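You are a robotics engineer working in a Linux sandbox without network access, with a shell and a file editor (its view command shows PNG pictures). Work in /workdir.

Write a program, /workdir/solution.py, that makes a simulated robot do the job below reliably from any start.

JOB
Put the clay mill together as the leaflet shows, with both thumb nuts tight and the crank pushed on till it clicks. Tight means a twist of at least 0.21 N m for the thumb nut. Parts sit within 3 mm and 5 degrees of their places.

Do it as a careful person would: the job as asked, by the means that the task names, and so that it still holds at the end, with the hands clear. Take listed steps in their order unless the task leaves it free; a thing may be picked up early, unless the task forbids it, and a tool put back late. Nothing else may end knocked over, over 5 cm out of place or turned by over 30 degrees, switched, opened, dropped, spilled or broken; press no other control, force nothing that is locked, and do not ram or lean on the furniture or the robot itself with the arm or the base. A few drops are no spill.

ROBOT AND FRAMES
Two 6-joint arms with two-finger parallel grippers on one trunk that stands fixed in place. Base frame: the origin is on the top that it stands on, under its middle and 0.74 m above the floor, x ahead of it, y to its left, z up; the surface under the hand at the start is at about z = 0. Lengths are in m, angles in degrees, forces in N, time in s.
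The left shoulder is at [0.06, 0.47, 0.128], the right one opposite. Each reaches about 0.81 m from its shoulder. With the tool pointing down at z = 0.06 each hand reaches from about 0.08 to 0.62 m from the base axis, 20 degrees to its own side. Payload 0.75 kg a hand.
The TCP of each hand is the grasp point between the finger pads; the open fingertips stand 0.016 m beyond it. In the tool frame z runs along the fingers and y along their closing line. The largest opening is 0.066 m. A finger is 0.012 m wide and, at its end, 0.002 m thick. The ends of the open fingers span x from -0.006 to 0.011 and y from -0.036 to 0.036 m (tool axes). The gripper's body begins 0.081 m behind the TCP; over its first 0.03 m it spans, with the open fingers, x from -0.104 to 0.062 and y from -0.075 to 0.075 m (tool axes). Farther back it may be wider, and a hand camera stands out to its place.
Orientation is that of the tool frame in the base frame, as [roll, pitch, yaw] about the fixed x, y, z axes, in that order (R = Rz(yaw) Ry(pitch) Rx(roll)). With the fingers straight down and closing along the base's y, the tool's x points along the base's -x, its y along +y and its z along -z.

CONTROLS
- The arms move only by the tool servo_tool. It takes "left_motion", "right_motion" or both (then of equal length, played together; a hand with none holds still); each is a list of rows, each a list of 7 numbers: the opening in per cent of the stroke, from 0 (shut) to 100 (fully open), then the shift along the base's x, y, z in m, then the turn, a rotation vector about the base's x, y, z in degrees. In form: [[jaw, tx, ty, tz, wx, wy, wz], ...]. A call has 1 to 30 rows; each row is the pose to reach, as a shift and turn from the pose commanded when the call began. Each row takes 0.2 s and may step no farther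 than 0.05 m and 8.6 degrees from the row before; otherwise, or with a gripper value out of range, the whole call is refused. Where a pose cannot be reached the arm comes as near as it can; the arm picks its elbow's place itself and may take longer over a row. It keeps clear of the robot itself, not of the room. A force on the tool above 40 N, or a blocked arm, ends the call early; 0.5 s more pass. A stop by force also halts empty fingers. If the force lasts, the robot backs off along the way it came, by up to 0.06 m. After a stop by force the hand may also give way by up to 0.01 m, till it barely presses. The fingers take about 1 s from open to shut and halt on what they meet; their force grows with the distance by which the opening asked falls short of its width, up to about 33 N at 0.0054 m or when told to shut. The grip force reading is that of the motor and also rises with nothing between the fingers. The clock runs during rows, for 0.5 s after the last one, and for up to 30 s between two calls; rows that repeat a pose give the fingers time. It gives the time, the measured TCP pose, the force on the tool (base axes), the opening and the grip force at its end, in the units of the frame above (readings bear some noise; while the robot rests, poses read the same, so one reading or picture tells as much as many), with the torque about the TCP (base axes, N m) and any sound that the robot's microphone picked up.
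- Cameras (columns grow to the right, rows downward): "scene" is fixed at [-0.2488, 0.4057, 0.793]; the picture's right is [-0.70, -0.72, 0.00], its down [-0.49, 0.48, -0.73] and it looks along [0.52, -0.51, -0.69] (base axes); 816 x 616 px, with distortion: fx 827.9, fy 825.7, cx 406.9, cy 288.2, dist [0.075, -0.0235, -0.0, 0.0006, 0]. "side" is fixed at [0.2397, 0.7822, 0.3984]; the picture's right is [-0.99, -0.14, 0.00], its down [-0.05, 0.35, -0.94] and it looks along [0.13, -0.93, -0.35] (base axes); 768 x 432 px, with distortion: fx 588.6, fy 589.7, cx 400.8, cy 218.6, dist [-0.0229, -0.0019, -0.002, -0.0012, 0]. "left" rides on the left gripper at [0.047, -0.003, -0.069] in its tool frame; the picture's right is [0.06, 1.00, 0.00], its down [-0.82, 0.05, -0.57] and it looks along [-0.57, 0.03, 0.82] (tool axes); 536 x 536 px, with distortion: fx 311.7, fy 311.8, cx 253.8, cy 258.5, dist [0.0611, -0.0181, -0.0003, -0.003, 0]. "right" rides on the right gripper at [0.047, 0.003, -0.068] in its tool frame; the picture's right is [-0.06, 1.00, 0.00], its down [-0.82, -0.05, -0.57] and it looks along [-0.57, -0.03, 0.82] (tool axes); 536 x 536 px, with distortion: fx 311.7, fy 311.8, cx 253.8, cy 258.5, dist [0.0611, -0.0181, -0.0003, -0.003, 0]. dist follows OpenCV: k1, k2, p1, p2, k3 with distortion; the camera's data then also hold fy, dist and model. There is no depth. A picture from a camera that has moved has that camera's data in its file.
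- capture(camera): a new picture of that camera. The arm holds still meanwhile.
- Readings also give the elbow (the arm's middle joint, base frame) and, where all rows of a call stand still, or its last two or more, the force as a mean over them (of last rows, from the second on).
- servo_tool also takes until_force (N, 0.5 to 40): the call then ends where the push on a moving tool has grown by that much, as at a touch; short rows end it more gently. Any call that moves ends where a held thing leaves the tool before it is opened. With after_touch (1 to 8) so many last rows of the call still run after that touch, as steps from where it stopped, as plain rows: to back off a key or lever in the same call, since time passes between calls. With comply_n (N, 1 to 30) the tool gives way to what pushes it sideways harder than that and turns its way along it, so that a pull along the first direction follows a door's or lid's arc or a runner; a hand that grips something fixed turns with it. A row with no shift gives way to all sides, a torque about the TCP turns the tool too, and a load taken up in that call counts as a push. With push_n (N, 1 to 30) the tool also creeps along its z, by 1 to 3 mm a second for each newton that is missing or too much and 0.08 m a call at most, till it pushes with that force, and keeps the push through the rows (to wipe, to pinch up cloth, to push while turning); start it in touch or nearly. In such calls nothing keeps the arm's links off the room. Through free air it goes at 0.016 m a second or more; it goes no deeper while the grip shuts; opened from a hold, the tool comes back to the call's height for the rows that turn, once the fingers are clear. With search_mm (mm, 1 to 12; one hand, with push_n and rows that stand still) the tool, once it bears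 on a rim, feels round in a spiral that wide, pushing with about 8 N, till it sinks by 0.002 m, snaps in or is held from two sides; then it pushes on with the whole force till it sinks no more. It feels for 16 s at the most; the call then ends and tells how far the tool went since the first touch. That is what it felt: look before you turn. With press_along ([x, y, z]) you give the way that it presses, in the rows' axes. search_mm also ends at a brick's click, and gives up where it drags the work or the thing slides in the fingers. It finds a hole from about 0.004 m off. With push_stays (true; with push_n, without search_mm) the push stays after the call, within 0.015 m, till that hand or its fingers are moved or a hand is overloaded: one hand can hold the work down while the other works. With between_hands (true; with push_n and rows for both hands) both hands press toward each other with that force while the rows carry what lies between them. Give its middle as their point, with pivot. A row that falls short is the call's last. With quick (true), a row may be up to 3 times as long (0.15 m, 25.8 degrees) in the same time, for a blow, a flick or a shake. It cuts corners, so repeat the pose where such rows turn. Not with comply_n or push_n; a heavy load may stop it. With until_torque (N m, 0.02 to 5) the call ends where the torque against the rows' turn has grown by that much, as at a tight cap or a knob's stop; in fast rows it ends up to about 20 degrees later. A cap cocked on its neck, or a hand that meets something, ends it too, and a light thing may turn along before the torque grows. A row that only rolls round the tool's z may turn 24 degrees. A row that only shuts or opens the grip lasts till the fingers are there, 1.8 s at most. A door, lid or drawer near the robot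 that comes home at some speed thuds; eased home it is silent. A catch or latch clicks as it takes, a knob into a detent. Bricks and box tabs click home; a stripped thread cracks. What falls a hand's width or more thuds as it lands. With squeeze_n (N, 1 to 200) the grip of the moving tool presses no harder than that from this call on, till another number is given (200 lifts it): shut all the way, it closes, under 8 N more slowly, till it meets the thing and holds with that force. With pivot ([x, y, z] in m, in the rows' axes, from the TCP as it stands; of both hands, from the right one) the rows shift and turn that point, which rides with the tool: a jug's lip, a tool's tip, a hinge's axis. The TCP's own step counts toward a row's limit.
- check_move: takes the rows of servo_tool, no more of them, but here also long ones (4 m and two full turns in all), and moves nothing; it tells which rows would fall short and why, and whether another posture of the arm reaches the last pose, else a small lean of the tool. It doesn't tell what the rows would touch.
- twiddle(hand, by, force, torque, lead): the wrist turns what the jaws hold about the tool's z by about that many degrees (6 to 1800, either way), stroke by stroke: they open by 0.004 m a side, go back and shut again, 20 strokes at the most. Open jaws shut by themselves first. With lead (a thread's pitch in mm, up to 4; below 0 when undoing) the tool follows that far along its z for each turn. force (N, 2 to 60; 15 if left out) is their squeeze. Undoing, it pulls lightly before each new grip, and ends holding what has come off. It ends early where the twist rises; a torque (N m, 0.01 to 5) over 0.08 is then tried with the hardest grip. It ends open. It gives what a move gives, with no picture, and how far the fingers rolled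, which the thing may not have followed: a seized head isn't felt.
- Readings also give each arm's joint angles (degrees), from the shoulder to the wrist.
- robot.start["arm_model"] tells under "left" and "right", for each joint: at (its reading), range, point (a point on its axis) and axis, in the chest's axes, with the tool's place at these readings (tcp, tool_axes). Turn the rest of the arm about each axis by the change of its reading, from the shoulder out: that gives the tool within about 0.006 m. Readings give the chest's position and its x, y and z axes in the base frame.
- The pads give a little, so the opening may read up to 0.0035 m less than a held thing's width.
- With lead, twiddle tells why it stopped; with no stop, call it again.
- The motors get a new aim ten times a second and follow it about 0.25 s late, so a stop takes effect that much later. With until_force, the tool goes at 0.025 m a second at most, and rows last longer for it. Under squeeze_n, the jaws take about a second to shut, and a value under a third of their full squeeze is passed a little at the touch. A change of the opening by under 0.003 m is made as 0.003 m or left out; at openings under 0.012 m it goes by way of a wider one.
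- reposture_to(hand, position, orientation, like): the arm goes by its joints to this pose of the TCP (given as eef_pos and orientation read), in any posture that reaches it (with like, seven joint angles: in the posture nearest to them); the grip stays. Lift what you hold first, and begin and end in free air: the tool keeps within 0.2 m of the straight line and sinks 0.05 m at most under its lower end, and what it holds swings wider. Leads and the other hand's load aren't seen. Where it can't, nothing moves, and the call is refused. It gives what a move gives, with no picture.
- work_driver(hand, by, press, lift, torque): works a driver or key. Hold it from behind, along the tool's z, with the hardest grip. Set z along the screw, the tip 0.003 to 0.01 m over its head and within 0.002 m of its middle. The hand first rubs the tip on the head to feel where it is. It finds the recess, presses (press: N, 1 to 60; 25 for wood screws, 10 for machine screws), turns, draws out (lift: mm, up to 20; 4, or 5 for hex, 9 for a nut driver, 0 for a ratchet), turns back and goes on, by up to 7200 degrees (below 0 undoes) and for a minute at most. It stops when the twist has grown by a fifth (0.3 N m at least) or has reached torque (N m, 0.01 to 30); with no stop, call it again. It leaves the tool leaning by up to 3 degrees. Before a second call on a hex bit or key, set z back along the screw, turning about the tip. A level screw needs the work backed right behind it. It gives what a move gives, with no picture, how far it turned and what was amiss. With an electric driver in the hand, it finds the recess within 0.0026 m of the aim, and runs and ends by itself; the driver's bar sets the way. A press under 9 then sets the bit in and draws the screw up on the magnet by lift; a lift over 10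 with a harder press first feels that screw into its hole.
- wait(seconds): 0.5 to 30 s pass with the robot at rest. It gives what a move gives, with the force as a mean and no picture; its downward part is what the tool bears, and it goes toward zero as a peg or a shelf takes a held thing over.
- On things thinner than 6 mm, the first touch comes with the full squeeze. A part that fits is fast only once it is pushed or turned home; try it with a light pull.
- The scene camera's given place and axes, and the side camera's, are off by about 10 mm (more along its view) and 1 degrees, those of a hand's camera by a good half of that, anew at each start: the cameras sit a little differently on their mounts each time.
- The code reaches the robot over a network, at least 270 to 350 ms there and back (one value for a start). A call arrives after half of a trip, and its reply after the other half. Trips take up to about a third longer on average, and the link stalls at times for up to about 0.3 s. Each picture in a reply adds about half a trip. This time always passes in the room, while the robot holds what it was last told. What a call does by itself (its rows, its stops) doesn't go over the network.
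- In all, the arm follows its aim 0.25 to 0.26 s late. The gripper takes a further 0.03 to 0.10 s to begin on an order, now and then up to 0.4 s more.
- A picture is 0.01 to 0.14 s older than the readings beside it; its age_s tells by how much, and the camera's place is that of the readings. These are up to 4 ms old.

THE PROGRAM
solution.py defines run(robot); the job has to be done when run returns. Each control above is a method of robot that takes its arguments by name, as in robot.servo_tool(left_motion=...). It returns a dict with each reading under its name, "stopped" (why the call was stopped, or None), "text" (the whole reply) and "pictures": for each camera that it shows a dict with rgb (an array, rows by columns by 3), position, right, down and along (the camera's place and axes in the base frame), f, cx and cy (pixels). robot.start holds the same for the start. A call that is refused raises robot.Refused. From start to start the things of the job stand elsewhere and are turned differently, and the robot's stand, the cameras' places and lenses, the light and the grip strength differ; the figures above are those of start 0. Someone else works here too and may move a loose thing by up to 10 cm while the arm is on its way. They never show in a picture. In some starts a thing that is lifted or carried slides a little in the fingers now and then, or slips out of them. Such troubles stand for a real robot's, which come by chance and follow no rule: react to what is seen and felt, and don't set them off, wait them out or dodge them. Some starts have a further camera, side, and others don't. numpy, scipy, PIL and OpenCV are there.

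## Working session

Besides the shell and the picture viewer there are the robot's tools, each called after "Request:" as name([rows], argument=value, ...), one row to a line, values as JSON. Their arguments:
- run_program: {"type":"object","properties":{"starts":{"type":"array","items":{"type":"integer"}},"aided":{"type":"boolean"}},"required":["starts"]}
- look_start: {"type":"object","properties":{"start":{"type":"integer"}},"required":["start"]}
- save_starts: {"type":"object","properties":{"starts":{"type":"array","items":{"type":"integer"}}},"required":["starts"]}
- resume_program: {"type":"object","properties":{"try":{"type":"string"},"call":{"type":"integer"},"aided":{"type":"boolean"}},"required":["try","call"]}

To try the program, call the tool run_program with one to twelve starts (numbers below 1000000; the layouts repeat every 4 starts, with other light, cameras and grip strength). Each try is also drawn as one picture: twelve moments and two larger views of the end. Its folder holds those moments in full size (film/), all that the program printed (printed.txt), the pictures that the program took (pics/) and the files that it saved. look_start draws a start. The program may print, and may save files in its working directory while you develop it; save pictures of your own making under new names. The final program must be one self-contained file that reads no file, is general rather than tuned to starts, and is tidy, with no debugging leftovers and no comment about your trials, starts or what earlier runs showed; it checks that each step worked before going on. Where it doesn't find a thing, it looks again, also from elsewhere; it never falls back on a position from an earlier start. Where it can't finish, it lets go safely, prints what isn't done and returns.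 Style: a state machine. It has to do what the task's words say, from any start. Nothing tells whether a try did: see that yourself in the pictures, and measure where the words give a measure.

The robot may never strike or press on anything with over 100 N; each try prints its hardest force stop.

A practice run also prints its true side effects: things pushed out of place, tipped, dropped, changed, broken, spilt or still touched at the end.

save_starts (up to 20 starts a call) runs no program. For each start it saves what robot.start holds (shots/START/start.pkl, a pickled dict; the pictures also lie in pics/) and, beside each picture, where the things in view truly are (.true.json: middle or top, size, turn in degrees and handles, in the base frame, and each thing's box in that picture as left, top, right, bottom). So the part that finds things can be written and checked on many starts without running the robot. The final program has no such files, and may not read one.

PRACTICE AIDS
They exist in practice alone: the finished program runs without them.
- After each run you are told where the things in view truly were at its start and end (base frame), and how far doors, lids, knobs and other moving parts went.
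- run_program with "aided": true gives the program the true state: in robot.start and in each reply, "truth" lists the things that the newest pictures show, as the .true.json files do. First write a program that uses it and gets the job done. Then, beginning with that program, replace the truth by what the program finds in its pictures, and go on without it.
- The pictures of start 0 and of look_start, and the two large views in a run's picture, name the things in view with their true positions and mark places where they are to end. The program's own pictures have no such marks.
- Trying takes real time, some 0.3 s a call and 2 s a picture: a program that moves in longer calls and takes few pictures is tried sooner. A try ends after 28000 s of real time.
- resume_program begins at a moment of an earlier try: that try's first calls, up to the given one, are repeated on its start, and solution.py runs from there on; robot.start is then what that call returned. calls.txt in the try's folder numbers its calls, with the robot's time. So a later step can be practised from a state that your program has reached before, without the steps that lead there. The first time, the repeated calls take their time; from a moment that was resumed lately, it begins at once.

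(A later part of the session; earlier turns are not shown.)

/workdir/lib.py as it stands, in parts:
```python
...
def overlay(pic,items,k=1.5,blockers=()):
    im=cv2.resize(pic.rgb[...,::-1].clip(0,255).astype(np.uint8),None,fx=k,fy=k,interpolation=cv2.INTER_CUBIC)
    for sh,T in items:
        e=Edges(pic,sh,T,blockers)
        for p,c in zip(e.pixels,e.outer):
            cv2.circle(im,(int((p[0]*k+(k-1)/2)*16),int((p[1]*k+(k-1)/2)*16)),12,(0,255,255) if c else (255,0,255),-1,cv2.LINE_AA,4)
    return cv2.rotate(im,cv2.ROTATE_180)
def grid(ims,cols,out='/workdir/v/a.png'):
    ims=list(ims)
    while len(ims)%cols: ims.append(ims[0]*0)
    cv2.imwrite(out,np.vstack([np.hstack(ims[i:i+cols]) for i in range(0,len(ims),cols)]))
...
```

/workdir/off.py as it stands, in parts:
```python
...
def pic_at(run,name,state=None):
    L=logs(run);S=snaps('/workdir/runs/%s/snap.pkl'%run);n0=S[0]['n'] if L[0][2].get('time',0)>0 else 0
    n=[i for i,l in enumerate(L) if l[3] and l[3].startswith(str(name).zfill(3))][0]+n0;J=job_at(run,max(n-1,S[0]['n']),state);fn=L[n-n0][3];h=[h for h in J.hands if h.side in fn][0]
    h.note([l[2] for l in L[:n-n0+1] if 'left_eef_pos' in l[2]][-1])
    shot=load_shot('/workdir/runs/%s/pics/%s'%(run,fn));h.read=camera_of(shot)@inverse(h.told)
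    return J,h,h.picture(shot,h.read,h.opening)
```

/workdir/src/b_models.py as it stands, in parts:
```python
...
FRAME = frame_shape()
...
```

```bash
cd /workdir; sed -n 331,650p src/h_job.py; cat dev2.py
```

```text
        hand, seat = self.hand, self.move.seat
        self.sighted, self.tight, hand.clicked = self.bench.frame, False, False
        if seat.kind is NUT:
            self.held = self.held @ spin(z=-WRIST_STROKE - hand.joints(self.tool_for(seat.place))[5])
        gate = shift(*seat.gate) @ seat.place
        self.go(self.tool_for(gate))
        self.sight()
        if seat.kind.rolls:
            hand.settle(self.tool_for(gate), 1.5, 8)
        aside = seat.gate - seat.out * (seat.gate @ seat.out)
        hand.move(self.tool_for(shift(*aside) @ seat.at(seat.entry + 10)), 8)
        return State.INSERT

    def distance(self, home, out):
        return float(((self.hand.tool @ self.held)[:3, 3] - home[:3, 3]) @ out)

    def feed(self, home, out, idle, goal, force, patience):
        """Moves the part toward home, circling, with this force at most: till the goal, or till it goes no farther."""
        hand, stalled = self.hand, 0
        distance = self.distance(home, out)
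        for _ in range(30):
            if distance <= goal or stalled >= patience:
                break
            press = (hand.force - idle) @ out
            step = np.clip((force - press) / STIFFNESS, -4, min(8, distance - goal + 2.5))
            radii = np.r_[[2.0 + 1.2 * stalled] * 8, 1.5, 1.0, 0.5, 0.0]
            shares = np.minimum(np.arange(1, 13) / 6, 1)
            circle = wobble(hand.tool, radii, out)
            hand.must(hand.play([shift(*(-share * step * out)) @ tool for share, tool in zip(shares, circle)]))
            last, distance = distance, self.distance(home, out)
            pressing = (hand.force - idle) @ out > 0.6 * force
            stalled = stalled + 1 if last - distance < 0.6 and (pressing or distance < 1) else 0
        return distance

    def unload(self, out, idle):
        """Takes the push off the part, so that the hand stays where it is when it opens."""
        press = np.clip((self.hand.force - idle) @ out, 0, 40)
        self.hand.glide([shift(*(press / STIFFNESS * out)) @ self.hand.tool], 4)

    def line_up(self, offset):
        """Holds the part just outside its entry, in line with its seat."""
        seat = self.move.seat
        place = shift(*(offset[0] * np.array([1, 0, 0]) + offset[1] * np.cross(seat.out, (1, 0, 0)))) @ seat.at(seat.entry + 4)
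        self.sight()
        self.hand.settle(self.tool_for(place), 0.5, 2.0, seat.out, tries=3)

    def nearest_allowed(self, held):
        """How near home a part so held can be brought before the gripper's body meets the studs."""
        palm, assembly = apply(inverse(held), PALM_SKIN - (0, 0, 9)), self.bench.assembly(HERE)
        return next((distance for distance in range(30) if clearance(apply(self.move.seat.at(distance), palm), assembly, 5) > 2.5), 30)

    def insert(self):
        hand, seat = self.hand, self.move.seat
        for offset in ENTRY_OFFSETS:
            self.line_up(offset)
            hold = self.held
            home, out, self.idle = self.sighted @ seat.place, self.sighted[:3, :3] @ seat.out, hand.force
            if seat.kind is NUT:
                self.feed(home, out, self.idle, seat.entry - 3, 5.0, 2)
                if self.start_thread():
                    return State.TIGHTEN
            elif self.feed(home, out, self.idle, seat.entry - 5, 5.0, 4) < seat.entry - 3 and self.slide_home(home, out):
                return State.RELEASE
            self.unload(out, self.idle)
            hand.move(shift(*((seat.entry + 8 - self.distance(home, out)) * out)) @ hand.tool, 6)
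            if seat.kind.rolls:
                self.note_caught_end(hold)
        raise Setback("it doesn't go into its seat")

    def slide_home(self, home, out):
        """Takes a part that is in its guides the rest of the way. A bearing hugs the posts, to clear the rollers' ends."""
        hand, seat = self.hand, self.move.seat
        if seat.kind is CRANK:
            return self.feed(home, out, self.idle, -2, 6.0, 2) < 4
        nearest = self.nearest_allowed(self.held)
        if seat.kind in (MIDDLE_BEARING, TOP_BEARING):
            side, part = np.sign(seat.place[1, 3]), hand.tool @ self.held
            hand.must(hand.play([part @ shift(y=2.5 * side) @ spin(x=1.5 * side) @ inverse(self.held)] * 2))
        hand.glide([shift(*(-max(self.distance(home, out) - nearest - 7, 0) * out)) @ hand.tool], 5, until_force=8)
        reached = self.feed(home, out, self.idle, nearest + 0.3, 8.0, 4) < nearest + 2.5
        if not self.still_holding():
            raise Setback("it has slipped out of the fingers")
        return reached

    def note_caught_end(self, hold):
        """A roller whose end came down on a bearing has tipped in the fingers: that end lies farther out than thought."""
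        self.check_hold(self.hand.look())
        tipped = (inverse(hold) @ self.held)[2, 1]
        if abs(tipped) > 0.02:
            self.held = self.held @ shift(y=1.8 * np.sign(tipped))

    def release(self):
        hand, seat = self.hand, self.move.seat
        self.unload(self.sighted[:3, :3] @ seat.out, self.idle)
        self.let_go(hand.tool @ shift(z=-max(45, seat.gate[2] - 15)), 13 if seat.kind is CRANK else 6)
        return State.VERIFY

    # ----- The thumb nuts -----

    def roll(self, angle, stride, axis, lead=0.0, **options):
        """Turns the hand about the upright line through a point, clockwise from above; it may follow the thread."""
        start = self.hand.tool
        tools = [shift(*axis) @ shift(z=-lead * turned / 360) @ spin(z=-turned) @ shift(*-axis) @ start
                 for turned in np.linspace(0, angle, int(np.ceil(abs(angle) / stride)) + 1)[1:]]
        return self.hand.play(tools, **options)

    def wrist(self):
        return self.hand.joints(self.hand.tool)[5]

    def nut_axis(self):
        return (self.hand.tool @ self.held)[:3, 3]

    def start_thread(self):
        """One stroke under a light push, then a light pull: the nut stays put if its thread has caught."""
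        hand = self.hand
        self.roll(WRIST_STROKE - self.wrist(), 8, self.nut_axis(), THREAD_LEAD)
        hand.rest()
        self.unload(UP, self.idle)
        before = hand.tool
        hand.play(wobble(shift(z=6) @ before, [2] * 6 + [1, 0.5, 0, 0]))
        if not self.still_holding():
            raise Setback("it has slipped out of the fingers")
        if hand.tool[2, 3] - before[2, 3] < 2.5:
            hand.glide([shift(z=-6) @ hand.tool], 3)
            return True
        hand.move(shift(z=5) @ hand.tool)
        self.roll(-WRIST_STROKE - self.wrist(), 8, self.nut_axis())
        return False

    def tighten(self):
        """One stroke: lets go, turns the wrist back, takes the nut anew and turns it on."""
        hand, seat, hold = self.hand, self.move.seat, self.move.hold
        home = self.sighted @ seat.place
        if self.held is not None:
            self.unload(UP, self.idle)
        hand.grip(hold.width + 12)
        self.held = None
        over = home @ shift(z=20) @ spin(z=yaw_of(inverse(home) @ hand.tool @ inverse(hold.tool))) @ hold.tool
        hand.move(over, 8)
        hand.must(self.roll(-WRIST_STROKE - self.wrist(), 8, home[:3, 3]))
        miss, fit = self.check_seat(hand.look(), seat)
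        if fit.support < 0.35:
            raise Setback("it isn't on its stud")
        nut = self.sighted @ seat.at(np.clip(miss[2], 0, seat.entry) + 1)
        self.close_on(nut @ spin(z=yaw_of(inverse(nut) @ hand.tool @ inverse(hold.tool))))
        self.idle = hand.force
        if not self.roll(WRIST_STROKE - self.wrist(), 6, self.nut_axis(), THREAD_LEAD, until_torque=0.12):
            self.tight = self.twist_home()
        return State.RELEASE if self.tight else State.TIGHTEN

    def twist_home(self):
        """Turns on in small steps, reading the twist at rest, till it is firm or the fingers begin to slide."""
        twists = []
        while len(twists) < 14 and max(twists, default=0) < FIRM_TWIST and self.wrist() < WRIST_STROKE + 6:
            self.roll(3, 1.5, self.nut_axis())
            self.hand.rest()
            twists.append(self.hand.twist)
        return max(twists, default=0) >= FIRM_TWIST or sum(twist > ENOUGH_TWIST for twist in twists) >= 3

    # ----- The crank -----

    def from_outside(self, point, depth, leans):
        """The steadiest pose that the hand can get to with its fingertips at this point beside the frame, and one before it."""
        for lean in leans:
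            tool = self.sighted @ Hold(point, 0, spin(z=90), -lean, depth).tool
            before = shift(*(self.sighted[:3, :3] @ (0, -45, 45))) @ tool
            if self.can_get_to(before, tool):
                return tool, before
        raise Setback("the hand can't get at the crank")

    def click(self):
        """Pushes the crank's hub along the shaft with the shut fingertips, till it clicks."""
        hand, seat = self.hand, self.todo[0]
        out = self.sighted[:3, :3] @ seat.out
        hand.grip(0)
        push, before = self.from_outside(apply(seat.place, (4.5, -26.5, 0)), 0, (60, 50, 40, 30))
        self.go(before)
        hand.move(shift(*(14 * out)) @ push, 8)
        hand.settle(shift(*(10 * out)) @ push, 0.8, 2.5, out)
        self.idle = hand.force
        for _ in range(24):
            miss = difference(push, hand.tool)[:3]
            aside = miss - out * (miss @ out)
            press = (hand.force - self.idle) @ out
            if hand.clicked or press > HARDEST_PUSH or length(aside) > 6 or miss @ out > 8:
                break
            step = (1.3 if press > 3 else 0.7) * aside - 2.5 * out
            hand.must(hand.play([shift(*(share * step)) @ hand.tool for share in (0.5, 1, 1)]))
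        self.unload(out, self.idle)
        hand.move(shift(*(14 * out)) @ push, 8)
        hand.move(before, 10)
        if not hand.clicked:
            raise Setback("it doesn't click")
        return State.VERIFY

    def straighten(self):
        """Takes the crank by its handle and leads it round till it hangs straight down."""
        hand, seat = self.hand, self.todo[0]
        hand.grip(45)
        miss, _ = self.check_seat(hand.look(), seat)
        arc = [apply(seat.place @ spin(y=angle), (46, -44, 0)) for angle in np.linspace(miss[4], 0, 2 + int(abs(miss[4]) / 4))]
        tool, before = self.from_outside(arc[0], 6, (45, 35, 55))
        self.go(before)
        hand.move(tool, 8)
        hand.settle(tool, 1.0, 2.0)
        hand.grip(21)
        tools = [shift(*(self.sighted[:3, :3] @ (point - arc[0]))) @ tool for point in arc]
        hand.must(hand.play(tools))
        hand.settle(tools[-1], 0.7, 2.0)
        hand.grip(45)
        hand.move(hand.tool @ shift(z=-60), 8)
        return State.VERIFY

    # ----- Checking a fitted part -----

    def check_seat(self, picture, seat):
        """How far the part is off its seat in the frame's axes, and the fit that tells so."""
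        self.sight_frame(picture, self.sighted @ seat.place)
        picture, blockers = picture.in_axes(self.sighted), self.bench.assembly(HERE)
        spread = [*(0.7 + 3 * np.abs(seat.out)), 1, 8 if seat.kind is CRANK else 1, 1]
        starts = [seat.at(distance) for distance in np.arange(0, seat.entry + 8, 6)]
        if seat.kind is CRANK:
            starts = [start @ spin(y=angle) for start in starts[:2] for angle in sorted(range(-105, 106, 15), key=abs)]
        best = Fit(seat.place)
        for start in starts:
            fit = refine(picture, seat.kind.shape, start, spread, blockers, (8, 5, 3, 3))
            best = fit if fit.support > best.support + 0.15 and fit.shown > 0.15 else best
            if best.support > 0.8:
                break
        return difference(best.place, seat.place), best

    def verify(self):
        """Looks at the seat; in doubt, from other sides too."""
        hand, seat = self.hand, self.todo[0]

        def seated(miss):
            return abs(miss[4]) < 3 if seat.kind is CRANK else miss[2] < 2.7 and length(miss[3:]) < 3.5

        looks = [self.check_seat(hand.look(), seat)]
        if looks[0][1].support < 0.5 or not seated(looks[0][0]):
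            middle = apply(self.sighted @ seat.place, seat.kind.shape.middle)
            looks += [self.check_seat(picture, seat) for picture in self.look_round(middle, (100, 140, 180), 2)]
        miss, fit = max(looks, key=lambda look: look[1].support + 0.15 * seated(look[0]))
        if fit.support < 0.35:
            self.lost_at = apply(self.sighted @ seat.place, (0, 0, 0))
            raise Setback("it isn't in its seat")
        if seat.kind is NUT and not (self.tight and seated(miss)):
            self.tight = False
            return State.TIGHTEN
        if seat.kind is CRANK and not (hand.clicked and seated(miss)):
            return State.STRAIGHTEN if hand.clicked else State.CLICK
        if not seated(miss):
            hold = self.move.hold
            place = self.sighted @ seat.at(max(miss[2], self.nearest_allowed(inverse(hold.tool))))
            hand.grip(hold.width + 12)
            self.go(place @ hold.tool @ shift(z=-max(35, seat.gate[2] - 25)))
            self.close_on(place)
            return State.INSERT
        self.bench.fitted.append(self.todo.pop(0))
        self.lost_at = None
        return State.CHOOSE

    # ----- When things go wrong, and the end -----

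    def withdraw(self):
        """Takes the hand, and what it holds, back out the way it came."""
        hand, seat = self.hand, self.move.seat
        if self.failed_in in (State.INSERT, State.TIGHTEN, State.RELEASE):
            home, out = self.sighted @ seat.place @ self.move.hold.tool, self.sighted[:3, :3] @ seat.out
            way = max(seat.entry + 10 - (hand.tool[:3, 3] - home[:3, 3]) @ out, 0)
            hand.glide([shift(*(way * out)) @ hand.tool], 8)
            hand.glide([shift(*(self.sighted[:3, :3] @ (seat.gate - (seat.entry + 10) * seat.out))) @ hand.tool], 8)
        elif self.failed_in in (State.CLICK, State.STRAIGHTEN) or hand.tool[2, 3] < 70:
            hand.glide([hand.tool @ shift(z=-40) if self.held is None else shift(z=40) @ hand.tool], 10)

    def recover(self):
        """A part still in the hand is put back. One that is gone is looked for: in its seat, or on the table."""
        hand, move, failed_in = self.hand, self.move, self.failed_in
        hand.rest()
        if move is None or failed_in in (State.SURVEY, State.CHOOSE):
            return State.CHOOSE
        self.bench.failures[move.hand, move.hold, id(move.symmetry)] += 1
        mounted = failed_in in (State.TIGHTEN, State.RELEASE, State.CLICK, State.STRAIGHTEN)
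        if self.held is not None and self.still_holding() and not mounted:
            self.withdraw()
            move.spots = move.spots or [move.origin] + self.bench.set_downs(move, move.part.kind.upright)
            return State.SET_DOWN
        dropped, self.held = self.held is not None and not mounted, None
        if dropped:
            self.lost_at = hand.tool[:3, 3]
        elif move.part in self.bench.loose:
            self.lose(move.part)
        hand.grip(min(move.hold.width + 14, WIDEST))
        self.withdraw()
        over_seat = dropped and move.seat and length(self.lost_at[:2] - (self.bench.frame @ move.seat.place @ move.hold.tool)[:2, 3]) < 45
        if mounted or over_seat or (failed_in is State.VERIFY and self.lost_at is None):
            return State.VERIFY
        return State.SURVEY if self.bench.missing() else State.CHOOSE

    def finish(self):
        """A part still in the hand is lowered till something bears it; then the hand moves clear."""
        hand = self.hand
        hand.rest()
        if self.held is not None:
            hand.glide([shift(z=15 - hand.tool[2, 3]) @ hand.tool], 5, until_force=6)
            self.let_go(shift(z=60) @ hand.tool)
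        self.go(view_of(hand, PARKED))
        return None


def run(robot):
    Job(robot).run()


import os, pickle, time, functools, traceback
np.set_printoptions(precision=2,suppress=True,linewidth=220)
class Log:
    def __init__(s,r):
        s.r=r;s.start=r.start;s.Refused=r.Refused;s.n=0;s.twists=[];s.fn='';s.t=0;s.f=open('log.pkl','wb')
        pickle.dump(('start',{},{k:v for k,v in r.start.items() if k!='pictures'},None),s.f)
    def __getattr__(s,name):
        def f(**kw):
            s.n+=1;d=getattr(s.r,name)(**kw);fn=None;s.t=d.get('time',s.t)
            if name=='wait': s.twists.append(max(d['left_wrist_torque'][2],d['right_wrist_torque'][2]))
            if name=='capture': fn=max((x for x in os.listdir('pics') if x.endswith('.png')),key=lambda x:int(x.split('_')[0]))[:-4];s.fn=fn
            pickle.dump((name,kw,{k:v for k,v in d.items() if k!='pictures'},fn),s.f);s.f.flush()
            extra=[l for l in d['text'].split('\n') if not l.startswith(('time','left_','right_','chest','taken')) and 'allow a turn' not in l and 'so far' not in l]
            if name!='check_move' and (extra or d.get('stopped')): say('   !![%d %s]'%(s.n,name),extra or d.get('stopped'))
            if name=='check_move' and 'would fall short' in d['text']: say('   !!check',d['text'][-200:].replace('\n',' '))
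            return d
        return f
DBG=open('debug.txt','w')
def say(*a): print(*a,file=DBG,flush=True)
_print=print
def print(*a,**k):
    _print(*a,**k)
    if 'file' not in k: _print('PRINT',*a,file=DBG,flush=True)
def r2(x): return round(float(x),2)
def wrap(cls,name,after):
    f=getattr(cls,name)
    def g(self,*a,**k):
        t=time.process_time();o=f(self,*a,**k)
        try: after(self,o,time.process_time()-t,*a,**k)
        except Exception: say(traceback.format_exc())
        return o
    setattr(cls,name,g)
def snap(job,state):
    "the job's state in plain data, for resume and offline work"
    mv=job.move;b=job.bench;K=KINDS
    pp=lambda p:(K.index(p.kind),p.place,0,p.score,p.eye)
    d=dict(state=state.name,n=R.n,hands=[(h.errors,h.mount,h.told,h.wood,h.jaw,h.shoulder) for h in job.hands],hand=job.hands.index(job.hand),frame=b.frame,bare=b.bare,rests=b.rests,clicked=job.hand.clicked,
       loose=[pp(p) for p in b.loose],fitted=[LEAFLET.index(s) for s in b.fitted],todo=[LEAFLET.index(s) for s in job.todo],
       plain={k:v for k,v in vars(job).items() if isinstance(v,(np.ndarray,float,int,bool,type(None))) and k not in('move','bench')})
    if mv:
        k=mv.part.kind;d['move']=(job.hands.index(mv.hand),pp(mv.part),b.loose.index(mv.part) if mv.part in b.loose else None,mv.symmetry,(k.holds+k.spare).index(mv.hold),mv.seat and (LEAFLET.index(mv.seat) if mv.seat in LEAFLET else 13),mv.spots,0)
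    pickle.dump(d,SNAP);SNAP.flush()
def restore(job,d):
    K=KINDS
    pp=lambda t:Part(K[t[0]],t[1],t[3],t[4])
    for h,(h.errors,h.mount,h.told,h.wood,h.jaw,h.shoulder) in zip(job.hands,d['hands']): pass
    job.hand=job.hands[d['hand']];b=job.bench=Bench(job.hands,d['frame']);b.bare=d['bare'];b.loose=[pp(t) for t in d['loose']]
    b.fitted=[LEAFLET[i] for i in d['fitted']];job.todo=[LEAFLET[i] for i in d['todo']];vars(job).update(d['plain']);b.rests=d.get('rests',[]);job.hand.clicked=d.get('clicked',False)
    if 'move' in d:
        h,p,i,sym,ho,se,spot,l=d['move'];p=pp(p) if i is None else b.loose[i];k=p.kind
        job.move=Move(job.hands[h],p,sym,(k.holds+k.spare)[ho],0);job.move.seat=None if se is None else LEAFLET[se].ways_in()[ho if se==13 else 0];job.move.spots=spot
    return State[d['state']]
def snaps(path):
    f=open(path,'rb');L=[]
    while True:
        try: L.append(pickle.load(f))
        except EOFError: return L
KINDS=list(dict.fromkeys(s.kind for s in LEAFLET))
def hook(state):
    f=getattr(Job,state.name.lower())
    def g(self):
        if self.bench: snap(self,state)
        say('%s n=%d t=%.0f %s %s'%(state.name,R.n,R.t,self.todo[0].name if self.todo else '',self.hand.side));return f(self)
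    setattr(Job,state.name.lower(),g)
def off(j):
    s=j.move.seat;return difference(inverse(j.sighted)@j.hand.tool@j.held,s.place)
def desc(p): return '%s %s %d %.2f%s'%(p.kind.name[:8],p.middle.round(),yaw_of(p.place),p.score,'' if p.place[2,2]>.9 else ' UP%s'%p.place[2,:3].round())
def instrument():
    for st in State: hook(st)
    wrap(Job,'calibrate',lambda j,o,t,*a:say('  stock %.0fs'%t,j.bench.frame[:2,3],r2(yaw_of(j.bench.frame)),'missing',[k.name for k in j.bench.missing()],'; '.join(map(desc,j.bench.loose))))
    wrap(Job,'examine',lambda j,o,t,p:say('  examine %.0fs'%t,R.fn,desc(p),'->',LAST['lying'] and desc(LAST['lying'])))
    wrap(Job,'choose',lambda j,o,t:o is State.APPROACH and say('  chose %.1fs'%t,j.move.hand.side,j.move.part.middle.round(),'ease',r2(j.move.ease),'lean',r2(np.degrees(np.arccos(-j.move.tool[2,2].clip(-1,1)))),'yaw',round(yaw_of(j.move.tool@DOWN)),'w',j.move.hold.width,'spot',[(x[:2,3].round(),x[2,:3].round(1)) for x in j.move.spots[:1]]))
    wrap(Job,'approach',lambda j,o,t:say('  again',R.fn,o.name,j.move.part.middle,r2(yaw_of(j.move.part.place)),'score',LAST.get('score')))
    wrap(Job,'last_look',lambda j,o,t:say('  there',R.fn,j.move.part.middle,r2(yaw_of(j.move.part.place)),'support',LAST.get('seek')))
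    wrap(Job,'check_hold',lambda j,o,t,*a:say('  hold',R.fn,r2(o.support),r2(o.shown),'open',r2(j.hand.opening),difference(j.held,inverse(j.move.hold.tool))))
    wrap(Job,'sight_frame',lambda j,o,t,*a:say('  sight',r2(o.support),r2(o.shown),'frame',difference(j.sighted@j.move.seat.place,j.bench.frame@j.move.seat.place),*(() if j.held is None else ('off',off(j)))))
    wrap(Job,'line_up',lambda j,o,t,x:say('  lined',x,off(j),j.hand.force))
    wrap(Job,'feed',lambda j,o,t,home,out,idle,goal,force,p:say('  feed to',r2(goal),'->',r2(o),'n',R.n,difference(j.hand.tool@j.held,home),'F',j.hand.force-idle))
    wrap(Job,'check_seat',lambda j,o,t,*a:say('  seat',R.fn,o[0],r2(o[1].support),r2(o[1].shown)))
    wrap(Job,'roll',lambda j,o,t,a,*b,**k:abs(a)>4 and say('  roll',round(a),o,'j6',r2(j.wrist()),j.held is not None and off(j)[:3],j.hand.force,j.hand.twist,r2(j.hand.opening)))
    wrap(Job,'twist_home',lambda j,o,t:say('  twist',o,R.twists[-16:]))
    wrap(Job,'click',lambda j,o,t:say('  clicked'))
    def keep(name,key,f):
        g=globals()[name]
        def h(*a,**k):
            o=g(*a,**k);LAST[key]=f(o);return o
        globals()[name]=h
    keep('seek','seek',lambda o:r2(o.support));keep('match_part','score',lambda o:o and r2(o.score));keep('best_lying','lying',lambda o:o)
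    go=Job.go
    def dropping(j,goal):
        key=14-len(j.todo)
        if j.held is not None and DROPS.get(key):
            share,tilt=DROPS[key].pop(0);h=j.hand;w=j.way_to(goal);tools=[t for a,b in zip([h.tool]+w,w) for t in between(a,b,22,6)]
            if share>=0:
                h.play(tools[:max(1,int(share*len(tools)))])
                if tilt: h.glide([h.tool@spin(y=tilt)] if h.reaches(h.tool@spin(y=tilt)) else [h.tool@spin(y=-tilt)])
                h.grip(WIDEST);h.grip(0);say('  DEV DROP',h.tool[:3,3]);raise Setback('dev drop')
        return go(j,goal)
    Job.go=dropping
DROPS={}
LAST={}
RESUME=None
def run(robot):
    global R,SNAP
    R=Log(robot);SNAP=open('snap.pkl','wb');instrument()
    try:
        if RESUME:
            d=[d for d in snaps('/workdir/runs/%s/snap.pkl'%RESUME[0]) if d['n']==RESUME[1]][-1];R.n=d['n']
            if 'left' not in R.start.get('pictures',{}) or 'right' not in R.start.get('pictures',{}) or 'arm_model' not in R.start:
                st=pickle.load(open('/workdir/shots/0/start.pkl','rb'));R.start={**st,**{k:v for k,v in R.start.items() if k!='pictures'}}
                if 'left_eef_pos' not in robot.start: R.start.update({k:v for k,v in robot.wait(seconds=0.5).items() if k!='pictures'})
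            job=Job(R);st=restore(job,d)
            (globals().get('experiment') or Job.run)(job,st)
        else: Job(R).run()
    except Exception: print(traceback.format_exc())
    print('calls',R.n,'time',R.t,'cpu',round(time.process_time()))
```

```bash
cd /workdir; cat off.py lib.py; ls runs | tail -20; ls runs/017_start22
```

```text
from lib import *
import os
src=open('/workdir/dev2.py').read()
exec(src[src.index('def restore'):src.index('def hook')])
def logs(run):
    f=open('/workdir/runs/%s/log.pkl'%run,'rb');L=[]
    while True:
        try: L.append(pickle.load(f))
        except EOFError: return L
class Rb: pass
def job_at(run,n,state=None):
    "job restored at the last snapshot up to call n; hands as read at call n"
    L=logs(run);st=pickle.load(open('/workdir/shots/0/start.pkl','rb'));r=Rb();r.start=st;J=Job(r)
    S=snaps('/workdir/runs/%s/snap.pkl'%run);n0=S[0]['n'] if L[0][2].get('time',0)>0 else 0
    d=[d for d in S if d['n']<=n and (state is None or d['state']==state)][-1];restore(J,d)
    last=[l[2] for l in L[:n-n0+1] if 'left_eef_pos' in l[2]][-1]
    for h in J.hands: h.note(last)
    J.L=L;J.run_=run;J.n0=n0
    return J
def pic_at(run,name,state=None):
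    L=logs(run);S=snaps('/workdir/runs/%s/snap.pkl'%run);n0=S[0]['n'] if L[0][2].get('time',0)>0 else 0
    n=[i for i,l in enumerate(L) if l[3] and l[3].startswith(str(name).zfill(3))][0]+n0;J=job_at(run,max(n-1,S[0]['n']),state);fn=L[n-n0][3];h=[h for h in J.hands if h.side in fn][0]
    h.note([l[2] for l in L[:n-n0+1] if 'left_eef_pos' in l[2]][-1])
    shot=load_shot('/workdir/runs/%s/pics/%s'%(run,fn));h.read=camera_of(shot)@inverse(h.told)
    return J,h,h.picture(shot,h.read,h.opening)
import glob,json,pickle,time,sys,os
for f in sorted(glob.glob('/workdir/src/[a-h]_*.py')): exec(compile(open(f).read(),f,'exec'))
np.set_printoptions(precision=2,suppress=True,linewidth=200)
def load_shot(path):
    c=json.load(open(path+'.json'));c['rgb']=cv2.imread(path+'.png')[...,::-1].copy();return c
def load_run(run):
    L=pickle.load(open(run+'/log.pkl','rb'));st=dict(L[0][2]);st['pictures']={s:load_shot(run+'/pics/000_'+s) for s in ('left','right')}
    out=[];last=st
    for name,kw,d,fn in L[1:]:
        if 'left_eef_pos' in d: last=d
        if fn: s=fn[4:];out.append((s,load_shot(run+'/pics/'+fn),last[s+'_gripper_width']*1000,fn,last))
    return st,out
def overlay(pic,items,k=1.5,blockers=()):
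    im=cv2.resize(pic.rgb[...,::-1].clip(0,255).astype(np.uint8),None,fx=k,fy=k,interpolation=cv2.INTER_CUBIC)
    for sh,T in items:
        e=Edges(pic,sh,T,blockers)
        for p,c in zip(e.pixels,e.outer):
            cv2.circle(im,(int((p[0]*k+(k-1)/2)*16),int((p[1]*k+(k-1)/2)*16)),12,(0,255,255) if c else (255,0,255),-1,cv2.LINE_AA,4)
    return cv2.rotate(im,cv2.ROTATE_180)
def grid(ims,cols,out='/workdir/v/a.png'):
    ims=list(ims)
    while len(ims)%cols: ims.append(ims[0]*0)
    cv2.imwrite(out,np.vstack([np.hstack(ims[i:i+cols]) for i in range(0,len(ims),cols)]))
SH={'brass bearing':bearing_shape('brass',22,False,True),'middle bearing':bearing_shape('white',38,True,True),'top bearing':bearing_shape('orange',32,True,False),'bridge bar':bar_shape(),'thumb nut':nut_shape(),'drive roller':roller_shape('steel',True),'top roller':roller_shape('white',False),'feed guide':guide_shape(),'crank':crank_shape()}
def true_pose(t):
    n=t['name'];c=np.array(t['centre'])*1000;y=t['yaw']
    if 'roller' in n or n=='crank':
        if n=='top roller': y=wrapped(y,180)
        R=spin(z=y)
    else: R=spin(z=y+90)
    return shift(*c)@R@shift(*-SH[n].middle)
def truths(run):
    L=pickle.load(open(run+'/log.pkl','rb'));out=[]
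    for l in L:
        for t in l[2].get('truth',[]):
            if t['name'] in SH and not any(n==t['name'] and length(T[:2,3]-true_pose(t)[:2,3])<5 for n,T in out): out.append((t['name'],true_pose(t)))
    return out
def pictures008(run):
    E,M,F,wood,told=pickle.load(open('/workdir/t1.pkl','rb'))[run];st,shots=load_run(run);K={s:Kinematics(st,s) for s in ('left','right')}
    for i,s in enumerate(K): K[s].errors=E[i];K[s].mount=M[i]
    for x in shots:
        s=x[0];T=K[s].true(camera_of(x[1])@inverse(told[s]));p=Picture(x[1],wood[s],T@K[s].mount,fingers_at(T,x[2]));p.name=x[3];p.frame=F
        yield p
009_start1
010_start1
011_start1
012_start1
012_start2
013_start3
014_start0
014_start1
014_start2
014_start3
015_start2
016_start0
017_start20
017_start21
017_start22
017_start23
017_start24
017_start25
017_start26
017_start27
calls.txt
debug.txt
film
film.png
log.pkl
pics
printed.txt
snap.pkl
solution.py
```

```bash
cd /workdir; for s in 22 23; do echo == $s; awk '/CHOOSE.*crank/{f=1} f' runs/017_start$s/debug.txt | cut -c1-190 | head -70; done
```

```text
== 22
CHOOSE n=1282 t=3318 crank right
  chose 0.5s right [ 500. -160.   10.] ease 17.94 lean 0.0 yaw 91 w 19.4 spot []
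APPROACH n=1283 t=3318 crank right
  again 1368_right GRASP [ 500.88 -158.77   10.  ] 1.39 score 0.48
GRASP n=1293 t=3338 crank right
  there 1370_right [ 500.45 -158.84   10.  ] 1.47 support 0.9
  hold 1378_right 0.85 0.38 open 18.5 [0.05 0.23 2.08 0.05 2.82 0.12]
CARRY n=1303 t=3364 crank right
  hold 1381_right 0.85 0.38 open 18.5 [-0.02  0.09  2.26 -0.07  3.6   0.32]
  sight 0.93 0.2 frame [-0.26  1.02 -1.03 -0.05  0.09  0.33] off [  0.1  -39.37   7.9    0.15  -0.85  -0.77]
INSERT n=1308 t=3374 crank right
  hold 1384_right 0.85 0.38 open 18.5 [-0.05  0.1   2.06 -0.16  3.15  0.24]
  sight 0.91 0.19 frame [-0.12  0.48 -0.99  0.08  0.08  0.4 ] off [  0.24 -25.32  -0.99   0.22   0.26   0.  ]
  lined (0, 0) [ -0.48 -19.63  -0.62  -0.06   0.54  -0.12] [ 0.1 -0.1 -1.3]
  feed to 10.0 -> 8.96 n 1318 [ 0.12 -8.96  1.07  0.16  0.28 -0.26] F [-1.9 -2.7 -0.4]
  feed to -2.0 -> 0.87 n 1325 [ 0.91 -0.87  1.05 -0.15  0.27  0.39] F [-0.9 -3.7  4.2]
RELEASE n=1325 t=3430 crank right
VERIFY n=1329 t=3438 crank right
  sight 0.92 0.32 frame [-0.01  0.61  0.1  -0.14  0.11  0.29]
  seat 1405_right [ 0.15  0.21 -0.07  0.18 31.27  0.14] 0.18 0.56
  sight 0.9 0.19 frame [-0.43  0.23 -0.11  0.07 -0.03  0.09]
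  seat 1413_right [ 0.2  -2.16  0.12 -0.35 40.51 -1.06] 0.36 1.0
  sight 0.85 0.19 frame [0.08 0.29 0.06 0.4  0.23 0.23]
  seat 1420_right [-0.3  -0.18  0.07 -0.07 13.54 -0.04] 0.18 1.0
CLICK n=1345 t=3468 crank right
   !![1365 servo_tool] ['heard: snap']
  clicked
VERIFY n=1370 t=3523 crank right
  sight 0.95 0.36 frame [-1.37  1.49 -0.2  -0.28  0.34  0.4 ]
  seat 1447_right [-0.98 -3.84  0.63 -0.3  -0.11 -0.71] 0.86 0.52
CHOOSE n=1371 t=3523  right
FINISH n=1371 t=3523  right
PRINT The clay mill is put together.
PRINT calls 1373 time 3530.2 cpu 166
== 23
CHOOSE n=1299 t=3248 crank right
  chose 0.4s right [ 457. -156.   10.] ease 31.04 lean 0.0 yaw 110 w 19.4 spot []
APPROACH n=1300 t=3248 crank right
  again 1381_right GRASP [ 456.52 -153.92   10.  ] 19.77 score 0.49
GRASP n=1307 t=3263 crank right
  there 1384_right [ 456.6  -154.41   10.  ] 19.67 support 0.91
  hold 1391_right 0.83 0.39 open 18.4 [-0.87 -0.32 -2.81  0.49  2.05  0.46]
CARRY n=1317 t=3286 crank right
  hold 1394_right 0.82 0.39 open 18.4 [-0.85 -0.29 -3.12  0.2   1.93  0.42]
  sight 0.8 0.2 frame [ 0.43 -1.51  1.78 -0.32 -0.41 -0.23] off [ -1.47 -37.25   5.85   1.12  -0.19   0.22]
INSERT n=1322 t=3296 crank right
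  hold 1397_right 0.83 0.39 open 18.4 [-0.84 -0.3  -3.26 -0.03  2.05  0.43]
  sight 0.76 0.18 frame [ 0.4  -2.22  2.38 -0.33 -0.38 -0.28] off [ -0.07 -24.16   0.04  -0.13   0.44   0.03]
  lined (0, 0) [ -0.19 -20.24  -1.97  -0.17   0.11   0.39] [ 2.7  1.6 -0.5]
  feed to 10.0 -> 10.45 n 1340 [  2.76 -10.48   1.4   -0.18  -0.26   0.61] F [-2.5 -4.9  2.5]
  feed to -2.0 -> 10.46 n 1342 [  2.67 -10.48   1.31  -0.18  -0.35   0.61] F [-4.2 -7.3  0.9]
  hold 1420_right 0.82 0.37 open 18.4 [-0.16  0.26 -3.46 -0.32  2.02 -0.36]
  sight 0.77 0.18 frame [-0.11 -2.33  2.38 -0.32 -0.36 -0.29] off [ -0.11 -23.25  -1.36  -0.18   0.21   1.08]
  lined (0, 0) [ -0.45 -19.95  -0.08   0.12  -0.1    0.07] [ 1.4  1.5 -1. ]
  feed to 10.0 -> 11.11 n 1355 [  1.56 -11.11   3.38   0.01  -0.38   0.6 ] F [-1.3 -3.   2.2]
  feed to -2.0 -> 11.06 n 1357 [  1.9  -11.07   2.92  -0.09  -0.46   0.4 ] F [-2.4 -4.   1.6]
  hold 1436_right 0.82 0.38 open 18.4 [-0.07  0.32 -3.46 -0.39  2.23 -0.4 ]
  sight 0.8 0.17 frame [-0.04 -2.13  2.12 -0.27 -0.34 -0.28] off [  1.83 -23.     2.29  -0.22  -0.26   0.19]
  lined (0.9, 0) [  0.44 -19.14   0.29   0.17   0.23  -0.2 ] [-1.6 -2.2 -0.9]
  feed to 10.0 -> 6.94 n 1369 [ 1.21 -6.96 -0.47 -0.03  0.39 -0.48] F [0.  0.3 0.7]
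  feed to -2.0 -> -2.86 n 1373 [ 2.12  2.84 -0.89 -0.42  0.53  0.35] F [-2.2 -5.9  1.5]
RELEASE n=1373 t=3453 crank right
VERIFY n=1377 t=3462 crank right
  sight 0.92 0.32 frame [ 0.8   0.99  0.96 -0.3  -0.02  0.03]
  seat 1453_right [ 0.25 -2.98 -0.39  1.12  0.15  1.37] 0.7 0.58
CLICK n=1378 t=3462 crank right
   !![1394 servo_tool] ['heard: snap']
  clicked
VERIFY n=1399 t=3507 crank right
  sight 0.94 0.43 frame [ 1.79  1.51  1.28 -0.09 -0.13  0.05]
  seat 1476_right [-0.36 -4.61  1.01 -0.63 -0.14 -0.43] 0.78 0.62
CHOOSE n=1400 t=3507  right
FINISH n=1400 t=3507  right
PRINT The clay mill is put together.
PRINT calls 1403 time 3516.0 cpu 204
```

```bash
cd /workdir; for s in 21 24 25 27; do echo == $s; awk '/CHOOSE.*crank/{f=1} f' runs/017_start$s/debug.txt | cut -c1-170 | grep -v "sight \|examine" | head -44; done
```

```text
== 21
CHOOSE n=1361 t=3511 crank right
  chose 0.2s right [ 428. -133.   10.] ease 37.73 lean 0.0 yaw 77 w 19.4 spot []
APPROACH n=1362 t=3511 crank right
  again 1444_right GRASP [ 427.81 -132.98   10.  ] -12.74 score 0.58
GRASP n=1368 t=3526 crank right
  there 1446_right [ 427.85 -132.84   10.  ] -12.77 support 0.92
  hold 1455_right 0.73 0.37 open 18.5 [-0.1   0.45 -5.64 -0.02 -4.97 -0.94]
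CARRY n=1379 t=3556 crank right
  hold 1464_right 0.73 0.37 open 18.5 [ 0.09  0.54 -6.45 -0.15 -5.25 -1.  ]
INSERT n=1389 t=3574 crank right
  hold 1466_right 0.73 0.37 open 18.5 [ 0.11  0.56 -6.34 -0.44 -5.25 -1.12]
  lined (0, 0) [ -0.45 -17.53   0.38  -0.27   0.38   0.48] [-0.3 -0.5  0.4]
  feed to 10.0 -> 12.91 n 1409 [  4.24 -12.95  -2.63  -1.02   0.85   0.96] F [ 0.9 -4.4  2.4]
  hold 1489_right 0.76 0.42 open 18.8 [ 0.77  1.22 -5.26 -0.47 -0.26 -1.25]
  lined (0, 0) [  0.61 -18.74   1.92   0.29  -0.21  -0.19] [ 0.3  0.6 -0.4]
  feed to 10.0 -> 13.74 n 1422 [  3.31 -13.78   2.07  -0.28  -0.14   1.02] F [ 1.4 -3.7  1.7]
  hold 1502_right 0.79 0.42 open 18.6 [ 0.31  0.81 -5.03 -0.32  0.25 -0.62]
  lined (0.9, 0) [  0.2  -19.63   1.92   0.31   0.22   0.07] [-0.9 -0.7 -0.1]
  feed to 10.0 -> 11.54 n 1448 [  4.79 -11.59  -1.58  -0.69   0.36   0.68] F [ 0.7 -5.1  1. ]
  feed to -2.0 -> 11.49 n 1450 [  4.91 -11.54  -1.46  -0.69   0.27   0.98] F [ 0.1 -7.1 -0.4]
  hold 1531_right 0.79 0.42 open 18.6 [ 0.82  1.07 -5.57 -0.84  1.05 -0.89]
  lined (-0.9, 0) [ -0.49 -19.79   2.     0.29   0.05   0.05] [ 0.1  1.1 -1.2]
  feed to 10.0 -> 12.71 n 1471 [  2.65 -12.73   1.37  -0.21  -0.02   0.75] F [ 0.4 -3.7  2.1]
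  hold 1552_right 0.79 0.43 open 18.5 [ 0.62  0.87 -6.16 -1.31  1.09 -0.55]
  lined (0, 0.9) [ -0.17 -19.77   1.07   0.26  -0.13  -0.14] [ 2.1  3.7 -1.2]
  feed to 10.0 -> 14.06 n 1490 [  1.29 -14.07   4.06   0.22  -0.75   0.33] F [-1.  -3.9  2.5]
  hold 1570_right 0.79 0.42 open 18.3 [ 0.23  0.49 -6.54 -1.93  1.45 -0.05]
  lined (0, -0.9) [  0.35 -20.26  -0.82   0.19  -0.25  -0.38] [ 1.7  1.6 -0.7]
  feed to 10.0 -> 13.14 n 1511 [  2.5  -13.17   1.7    0.09  -0.35   0.12] F [-0.6 -3.1  1.5]
PRINT Setback at crank, in INSERT: it doesn't go into its seat
RECOVER n=1514 t=3958 crank right
SET_DOWN n=1517 t=3963 crank right
  hold 1602_right 0.72 0.43 open 18.5 [-0.02  0.27 -6.86 -2.12  1.28  0.25]
  feed to -1.0 -> 2.53 n 1530 [ 1.11 -0.18  2.53 -0.   -0.12  0.03] F [0.9 0.8 5.3]
CHOOSE n=1534 t=4004 crank right
  chose 0.0s right [ 429. -133.   10.] ease 31.72 lean 0.0 yaw 77 w 19.4 spot []
APPROACH n=1535 t=4004 crank right
  again 1617_right GRASP [ 428.16 -133.62   10.  ] -13.22 score 0.55
GRASP n=1539 t=4009 crank right
  there 1620_right [ 427.9  -133.59   10.  ] -13.13 support 0.9
  hold 1628_right 0.83 0.38 open 18.5 [-0.92  0.46  0.06  0.2   2.34 -0.2 ]
CARRY n=1550 t=4036 crank right
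  hold 1635_right 0.8 0.38 open 18.3 [-1.35  0.09  0.83  0.58  2.45  0.29]
INSERT n=1558 t=4053 crank right
== 24
CHOOSE n=1280 t=3190 crank right
  chose 0.2s right [ 440. -275.   10.] ease 35.8 lean 0.0 yaw 97 w 19.4 spot []
APPROACH n=1281 t=3190 crank right
  again 1363_right GRASP [ 440.08 -273.44   10.  ] 6.79 score 0.64
GRASP n=1288 t=3207 crank right
  there 1366_right [ 440.13 -273.52   10.  ] 6.77 support 0.92
  hold 1375_right 0.8 0.39 open 18.5 [-1.6  -0.34  0.4  -0.15  0.35  0.51]
CARRY n=1300 t=3236 crank right
  hold 1378_right 0.82 0.39 open 18.5 [-1.36 -0.22  0.27 -0.4   0.75  0.28]
INSERT n=1304 t=3243 crank right
  hold 1380_right 0.8 0.39 open 18.5 [-1.11 -0.19  0.16 -0.64  1.31  0.16]
  lined (0, 0) [  0.5  -17.84   0.04   0.28   0.01  -0.07] [-0.6  0.2 -1.4]
  feed to 10.0 -> 9.63 n 1310 [ 0.33 -9.63  0.24  0.02  0.11 -0.18] F [-1.2 -0.5 -0.4]
  feed to -2.0 -> 0.4 n 1317 [ 0.85 -0.39 -0.58 -0.37  0.41  0.52] F [-1.3 -4.7  2.1]
RELEASE n=1317 t=3284 crank right
VERIFY n=1321 t=3292 crank right
  seat 1398_right [ 0.29 -3.04 -0.59  1.97 -0.59  1.56] 0.55 0.61
CLICK n=1322 t=3292 crank right
   !![1338 servo_tool] ['heard: snap']
  clicked
VERIFY n=1342 t=3333 crank right
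  seat 1419_right [ 0.33 -2.74  0.06 -0.74  0.24  0.1 ] 0.85 0.64
CHOOSE n=1343 t=3333  right
FINISH n=1343 t=3333  right
PRINT The clay mill is put together.
PRINT calls 1345 time 3339.6 cpu 171
== 25
CHOOSE n=1456 t=3810 crank right
  chose 0.2s right [ 428. -132.   10.] ease 37.73 lean 0.0 yaw 77 w 19.4 spot []
APPROACH n=1457 t=3810 crank right
  again 1541_right GRASP [ 427.84 -132.12   10.  ] -12.64 score 0.37
GRASP n=1463 t=3824 crank right
  there 1544_right [ 427.61 -132.1    10.  ] -12.67 support 0.91
  hold 1552_right 0.82 0.38 open 18.4 [ 0.27  0.37 -0.68 -0.13  2.2   0.13]
CARRY n=1474 t=3850 crank right
  hold 1559_right 0.81 0.42 open 18.4 [ 0.39  0.37 -0.84 -0.4   2.76  0.13]
INSERT n=1482 t=3867 crank right
  hold 1561_right 0.81 0.41 open 18.4 [ 0.38  0.42 -1.04 -0.58  2.5   0.06]
  lined (0, 0) [  0.49 -17.43   0.43  -0.09   0.38  -0.04] [0.6 1.2 0.8]
  feed to 10.0 -> 14.24 n 1491 [  2.22 -14.25  -1.9   -0.69   0.4    0.36] F [-0.5 -3.6 -1.5]
  hold 1573_right 0.82 0.39 open 18.4 [ 0.52  0.54 -1.12 -0.71  2.51 -0.09]
  lined (0, 0) [ -0.79 -18.61   0.49  -0.14   0.22  -0.23] [0.2 0.1 0.2]
  feed to 10.0 -> 9.77 n 1503 [-0.15 -9.76  0.76 -0.28  0.19 -0.23] F [-1.4 -1.6 -0.5]
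  feed to -2.0 -> 1.92 n 1508 [ 0.32 -1.92 -0.36 -0.88  0.2   0.77] F [-2.  -4.6  2.3]
RELEASE n=1508 t=3945 crank right
VERIFY n=1512 t=3953 crank right
  seat 1591_right [-0.23 -3.08  0.04  0.   -3.15 -0.05] 0.24 0.62
  seat 1599_right [ 0.99 -2.56  0.   -0.33 -2.92  0.76] 0.62 1.0
  seat 1606_right [ 0.52 -2.21 -0.15 -0.27 -4.98  1.38] 0.42 1.0
CLICK n=1528 t=3982 crank right
   !![1544 servo_tool] ['heard: snap']
  clicked
VERIFY n=1549 t=4027 crank right
  seat 1629_right [ 0.1  -2.86  0.28 -0.23 -0.1   0.18] 0.81 0.62
CHOOSE n=1550 t=4027  right
FINISH n=1550 t=4027  right
PRINT The clay mill is put together.
PRINT calls 1553 time 4036.0 cpu 180
== 27
CHOOSE n=1169 t=3012 crank right
  chose 0.5s right [ 457. -155.   10.] ease 31.09 lean 0.0 yaw 110 w 19.4 spot []
APPROACH n=1170 t=3012 crank right
  again 1250_right GRASP [ 456.48 -153.64   10.  ] 19.92 score 0.47
GRASP n=1177 t=3027 crank right
  there 1253_right [ 456.48 -153.91   10.  ] 19.98 support 0.91
  hold 1263_right 0.84 0.4 open 18.6 [-0.54  0.01 -3.61 -0.07  2.4   0.09]
CARRY n=1190 t=3063 crank right
  hold 1266_right 0.82 0.4 open 18.6 [-0.52  0.05 -3.98 -0.41  2.24  0.04]
INSERT n=1195 t=3073 crank right
  hold 1269_right 0.83 0.39 open 18.6 [-0.55  0.01 -4.19 -0.7   2.26  0.09]
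  lined (0, 0) [  0.61 -17.74  -0.16  -0.37   0.01  -0.17] [-1.6 -0.6  0.3]
  feed to 10.0 -> 9.18 n 1202 [ 1.18 -9.19 -0.9  -0.57 -0.05 -0.16] F [-0.3 -1.1 -1.5]
  feed to -2.0 -> -2.42 n 1206 [ 1.43  2.41 -0.38 -0.67 -0.01  0.07] F [-2.  -4.1 -0.8]
RELEASE n=1206 t=3107 crank right
VERIFY n=1210 t=3116 crank right
  seat 1284_right [-0.11 -7.22 -0.06  0.75 -5.01  1.3 ] 0.49 0.56
  seat 1292_right [ 0.18 -7.51 -0.36  4.17 -3.83  1.95] 0.83 1.0
  seat 1299_right [ 0.11 -8.47 -0.14  0.87  0.09  1.14] 0.37 1.0
CLICK n=1226 t=3145 crank right
   !![1244 servo_tool] ['heard: snap']
  clicked
VERIFY n=1249 t=3195 crank right
  seat 1324_right [ 0.01 -4.74  0.87 -0.63  0.46  0.09] 0.81 0.57
CHOOSE n=1250 t=3195  right
FINISH n=1250 t=3195  right
PRINT The clay mill is put together.
PRINT calls 1253 time 3203.8 cpu 149
```

```bash
cd /workdir; cat > t22.py <<'E'
from off import *
ims=[]
for run,n in (('017_start22',1384),('017_start22',1405),('017_start22',1413),('017_start22',1447)):
    J,h,p=pic_at(run,n)
    ims.append(overlay(p,[(FRAME,J.sighted)],1.0))
grid(ims,2)
E
OPENBLAS_NUM_THREADS=1 python t22.py
```

```text
(no output)
```

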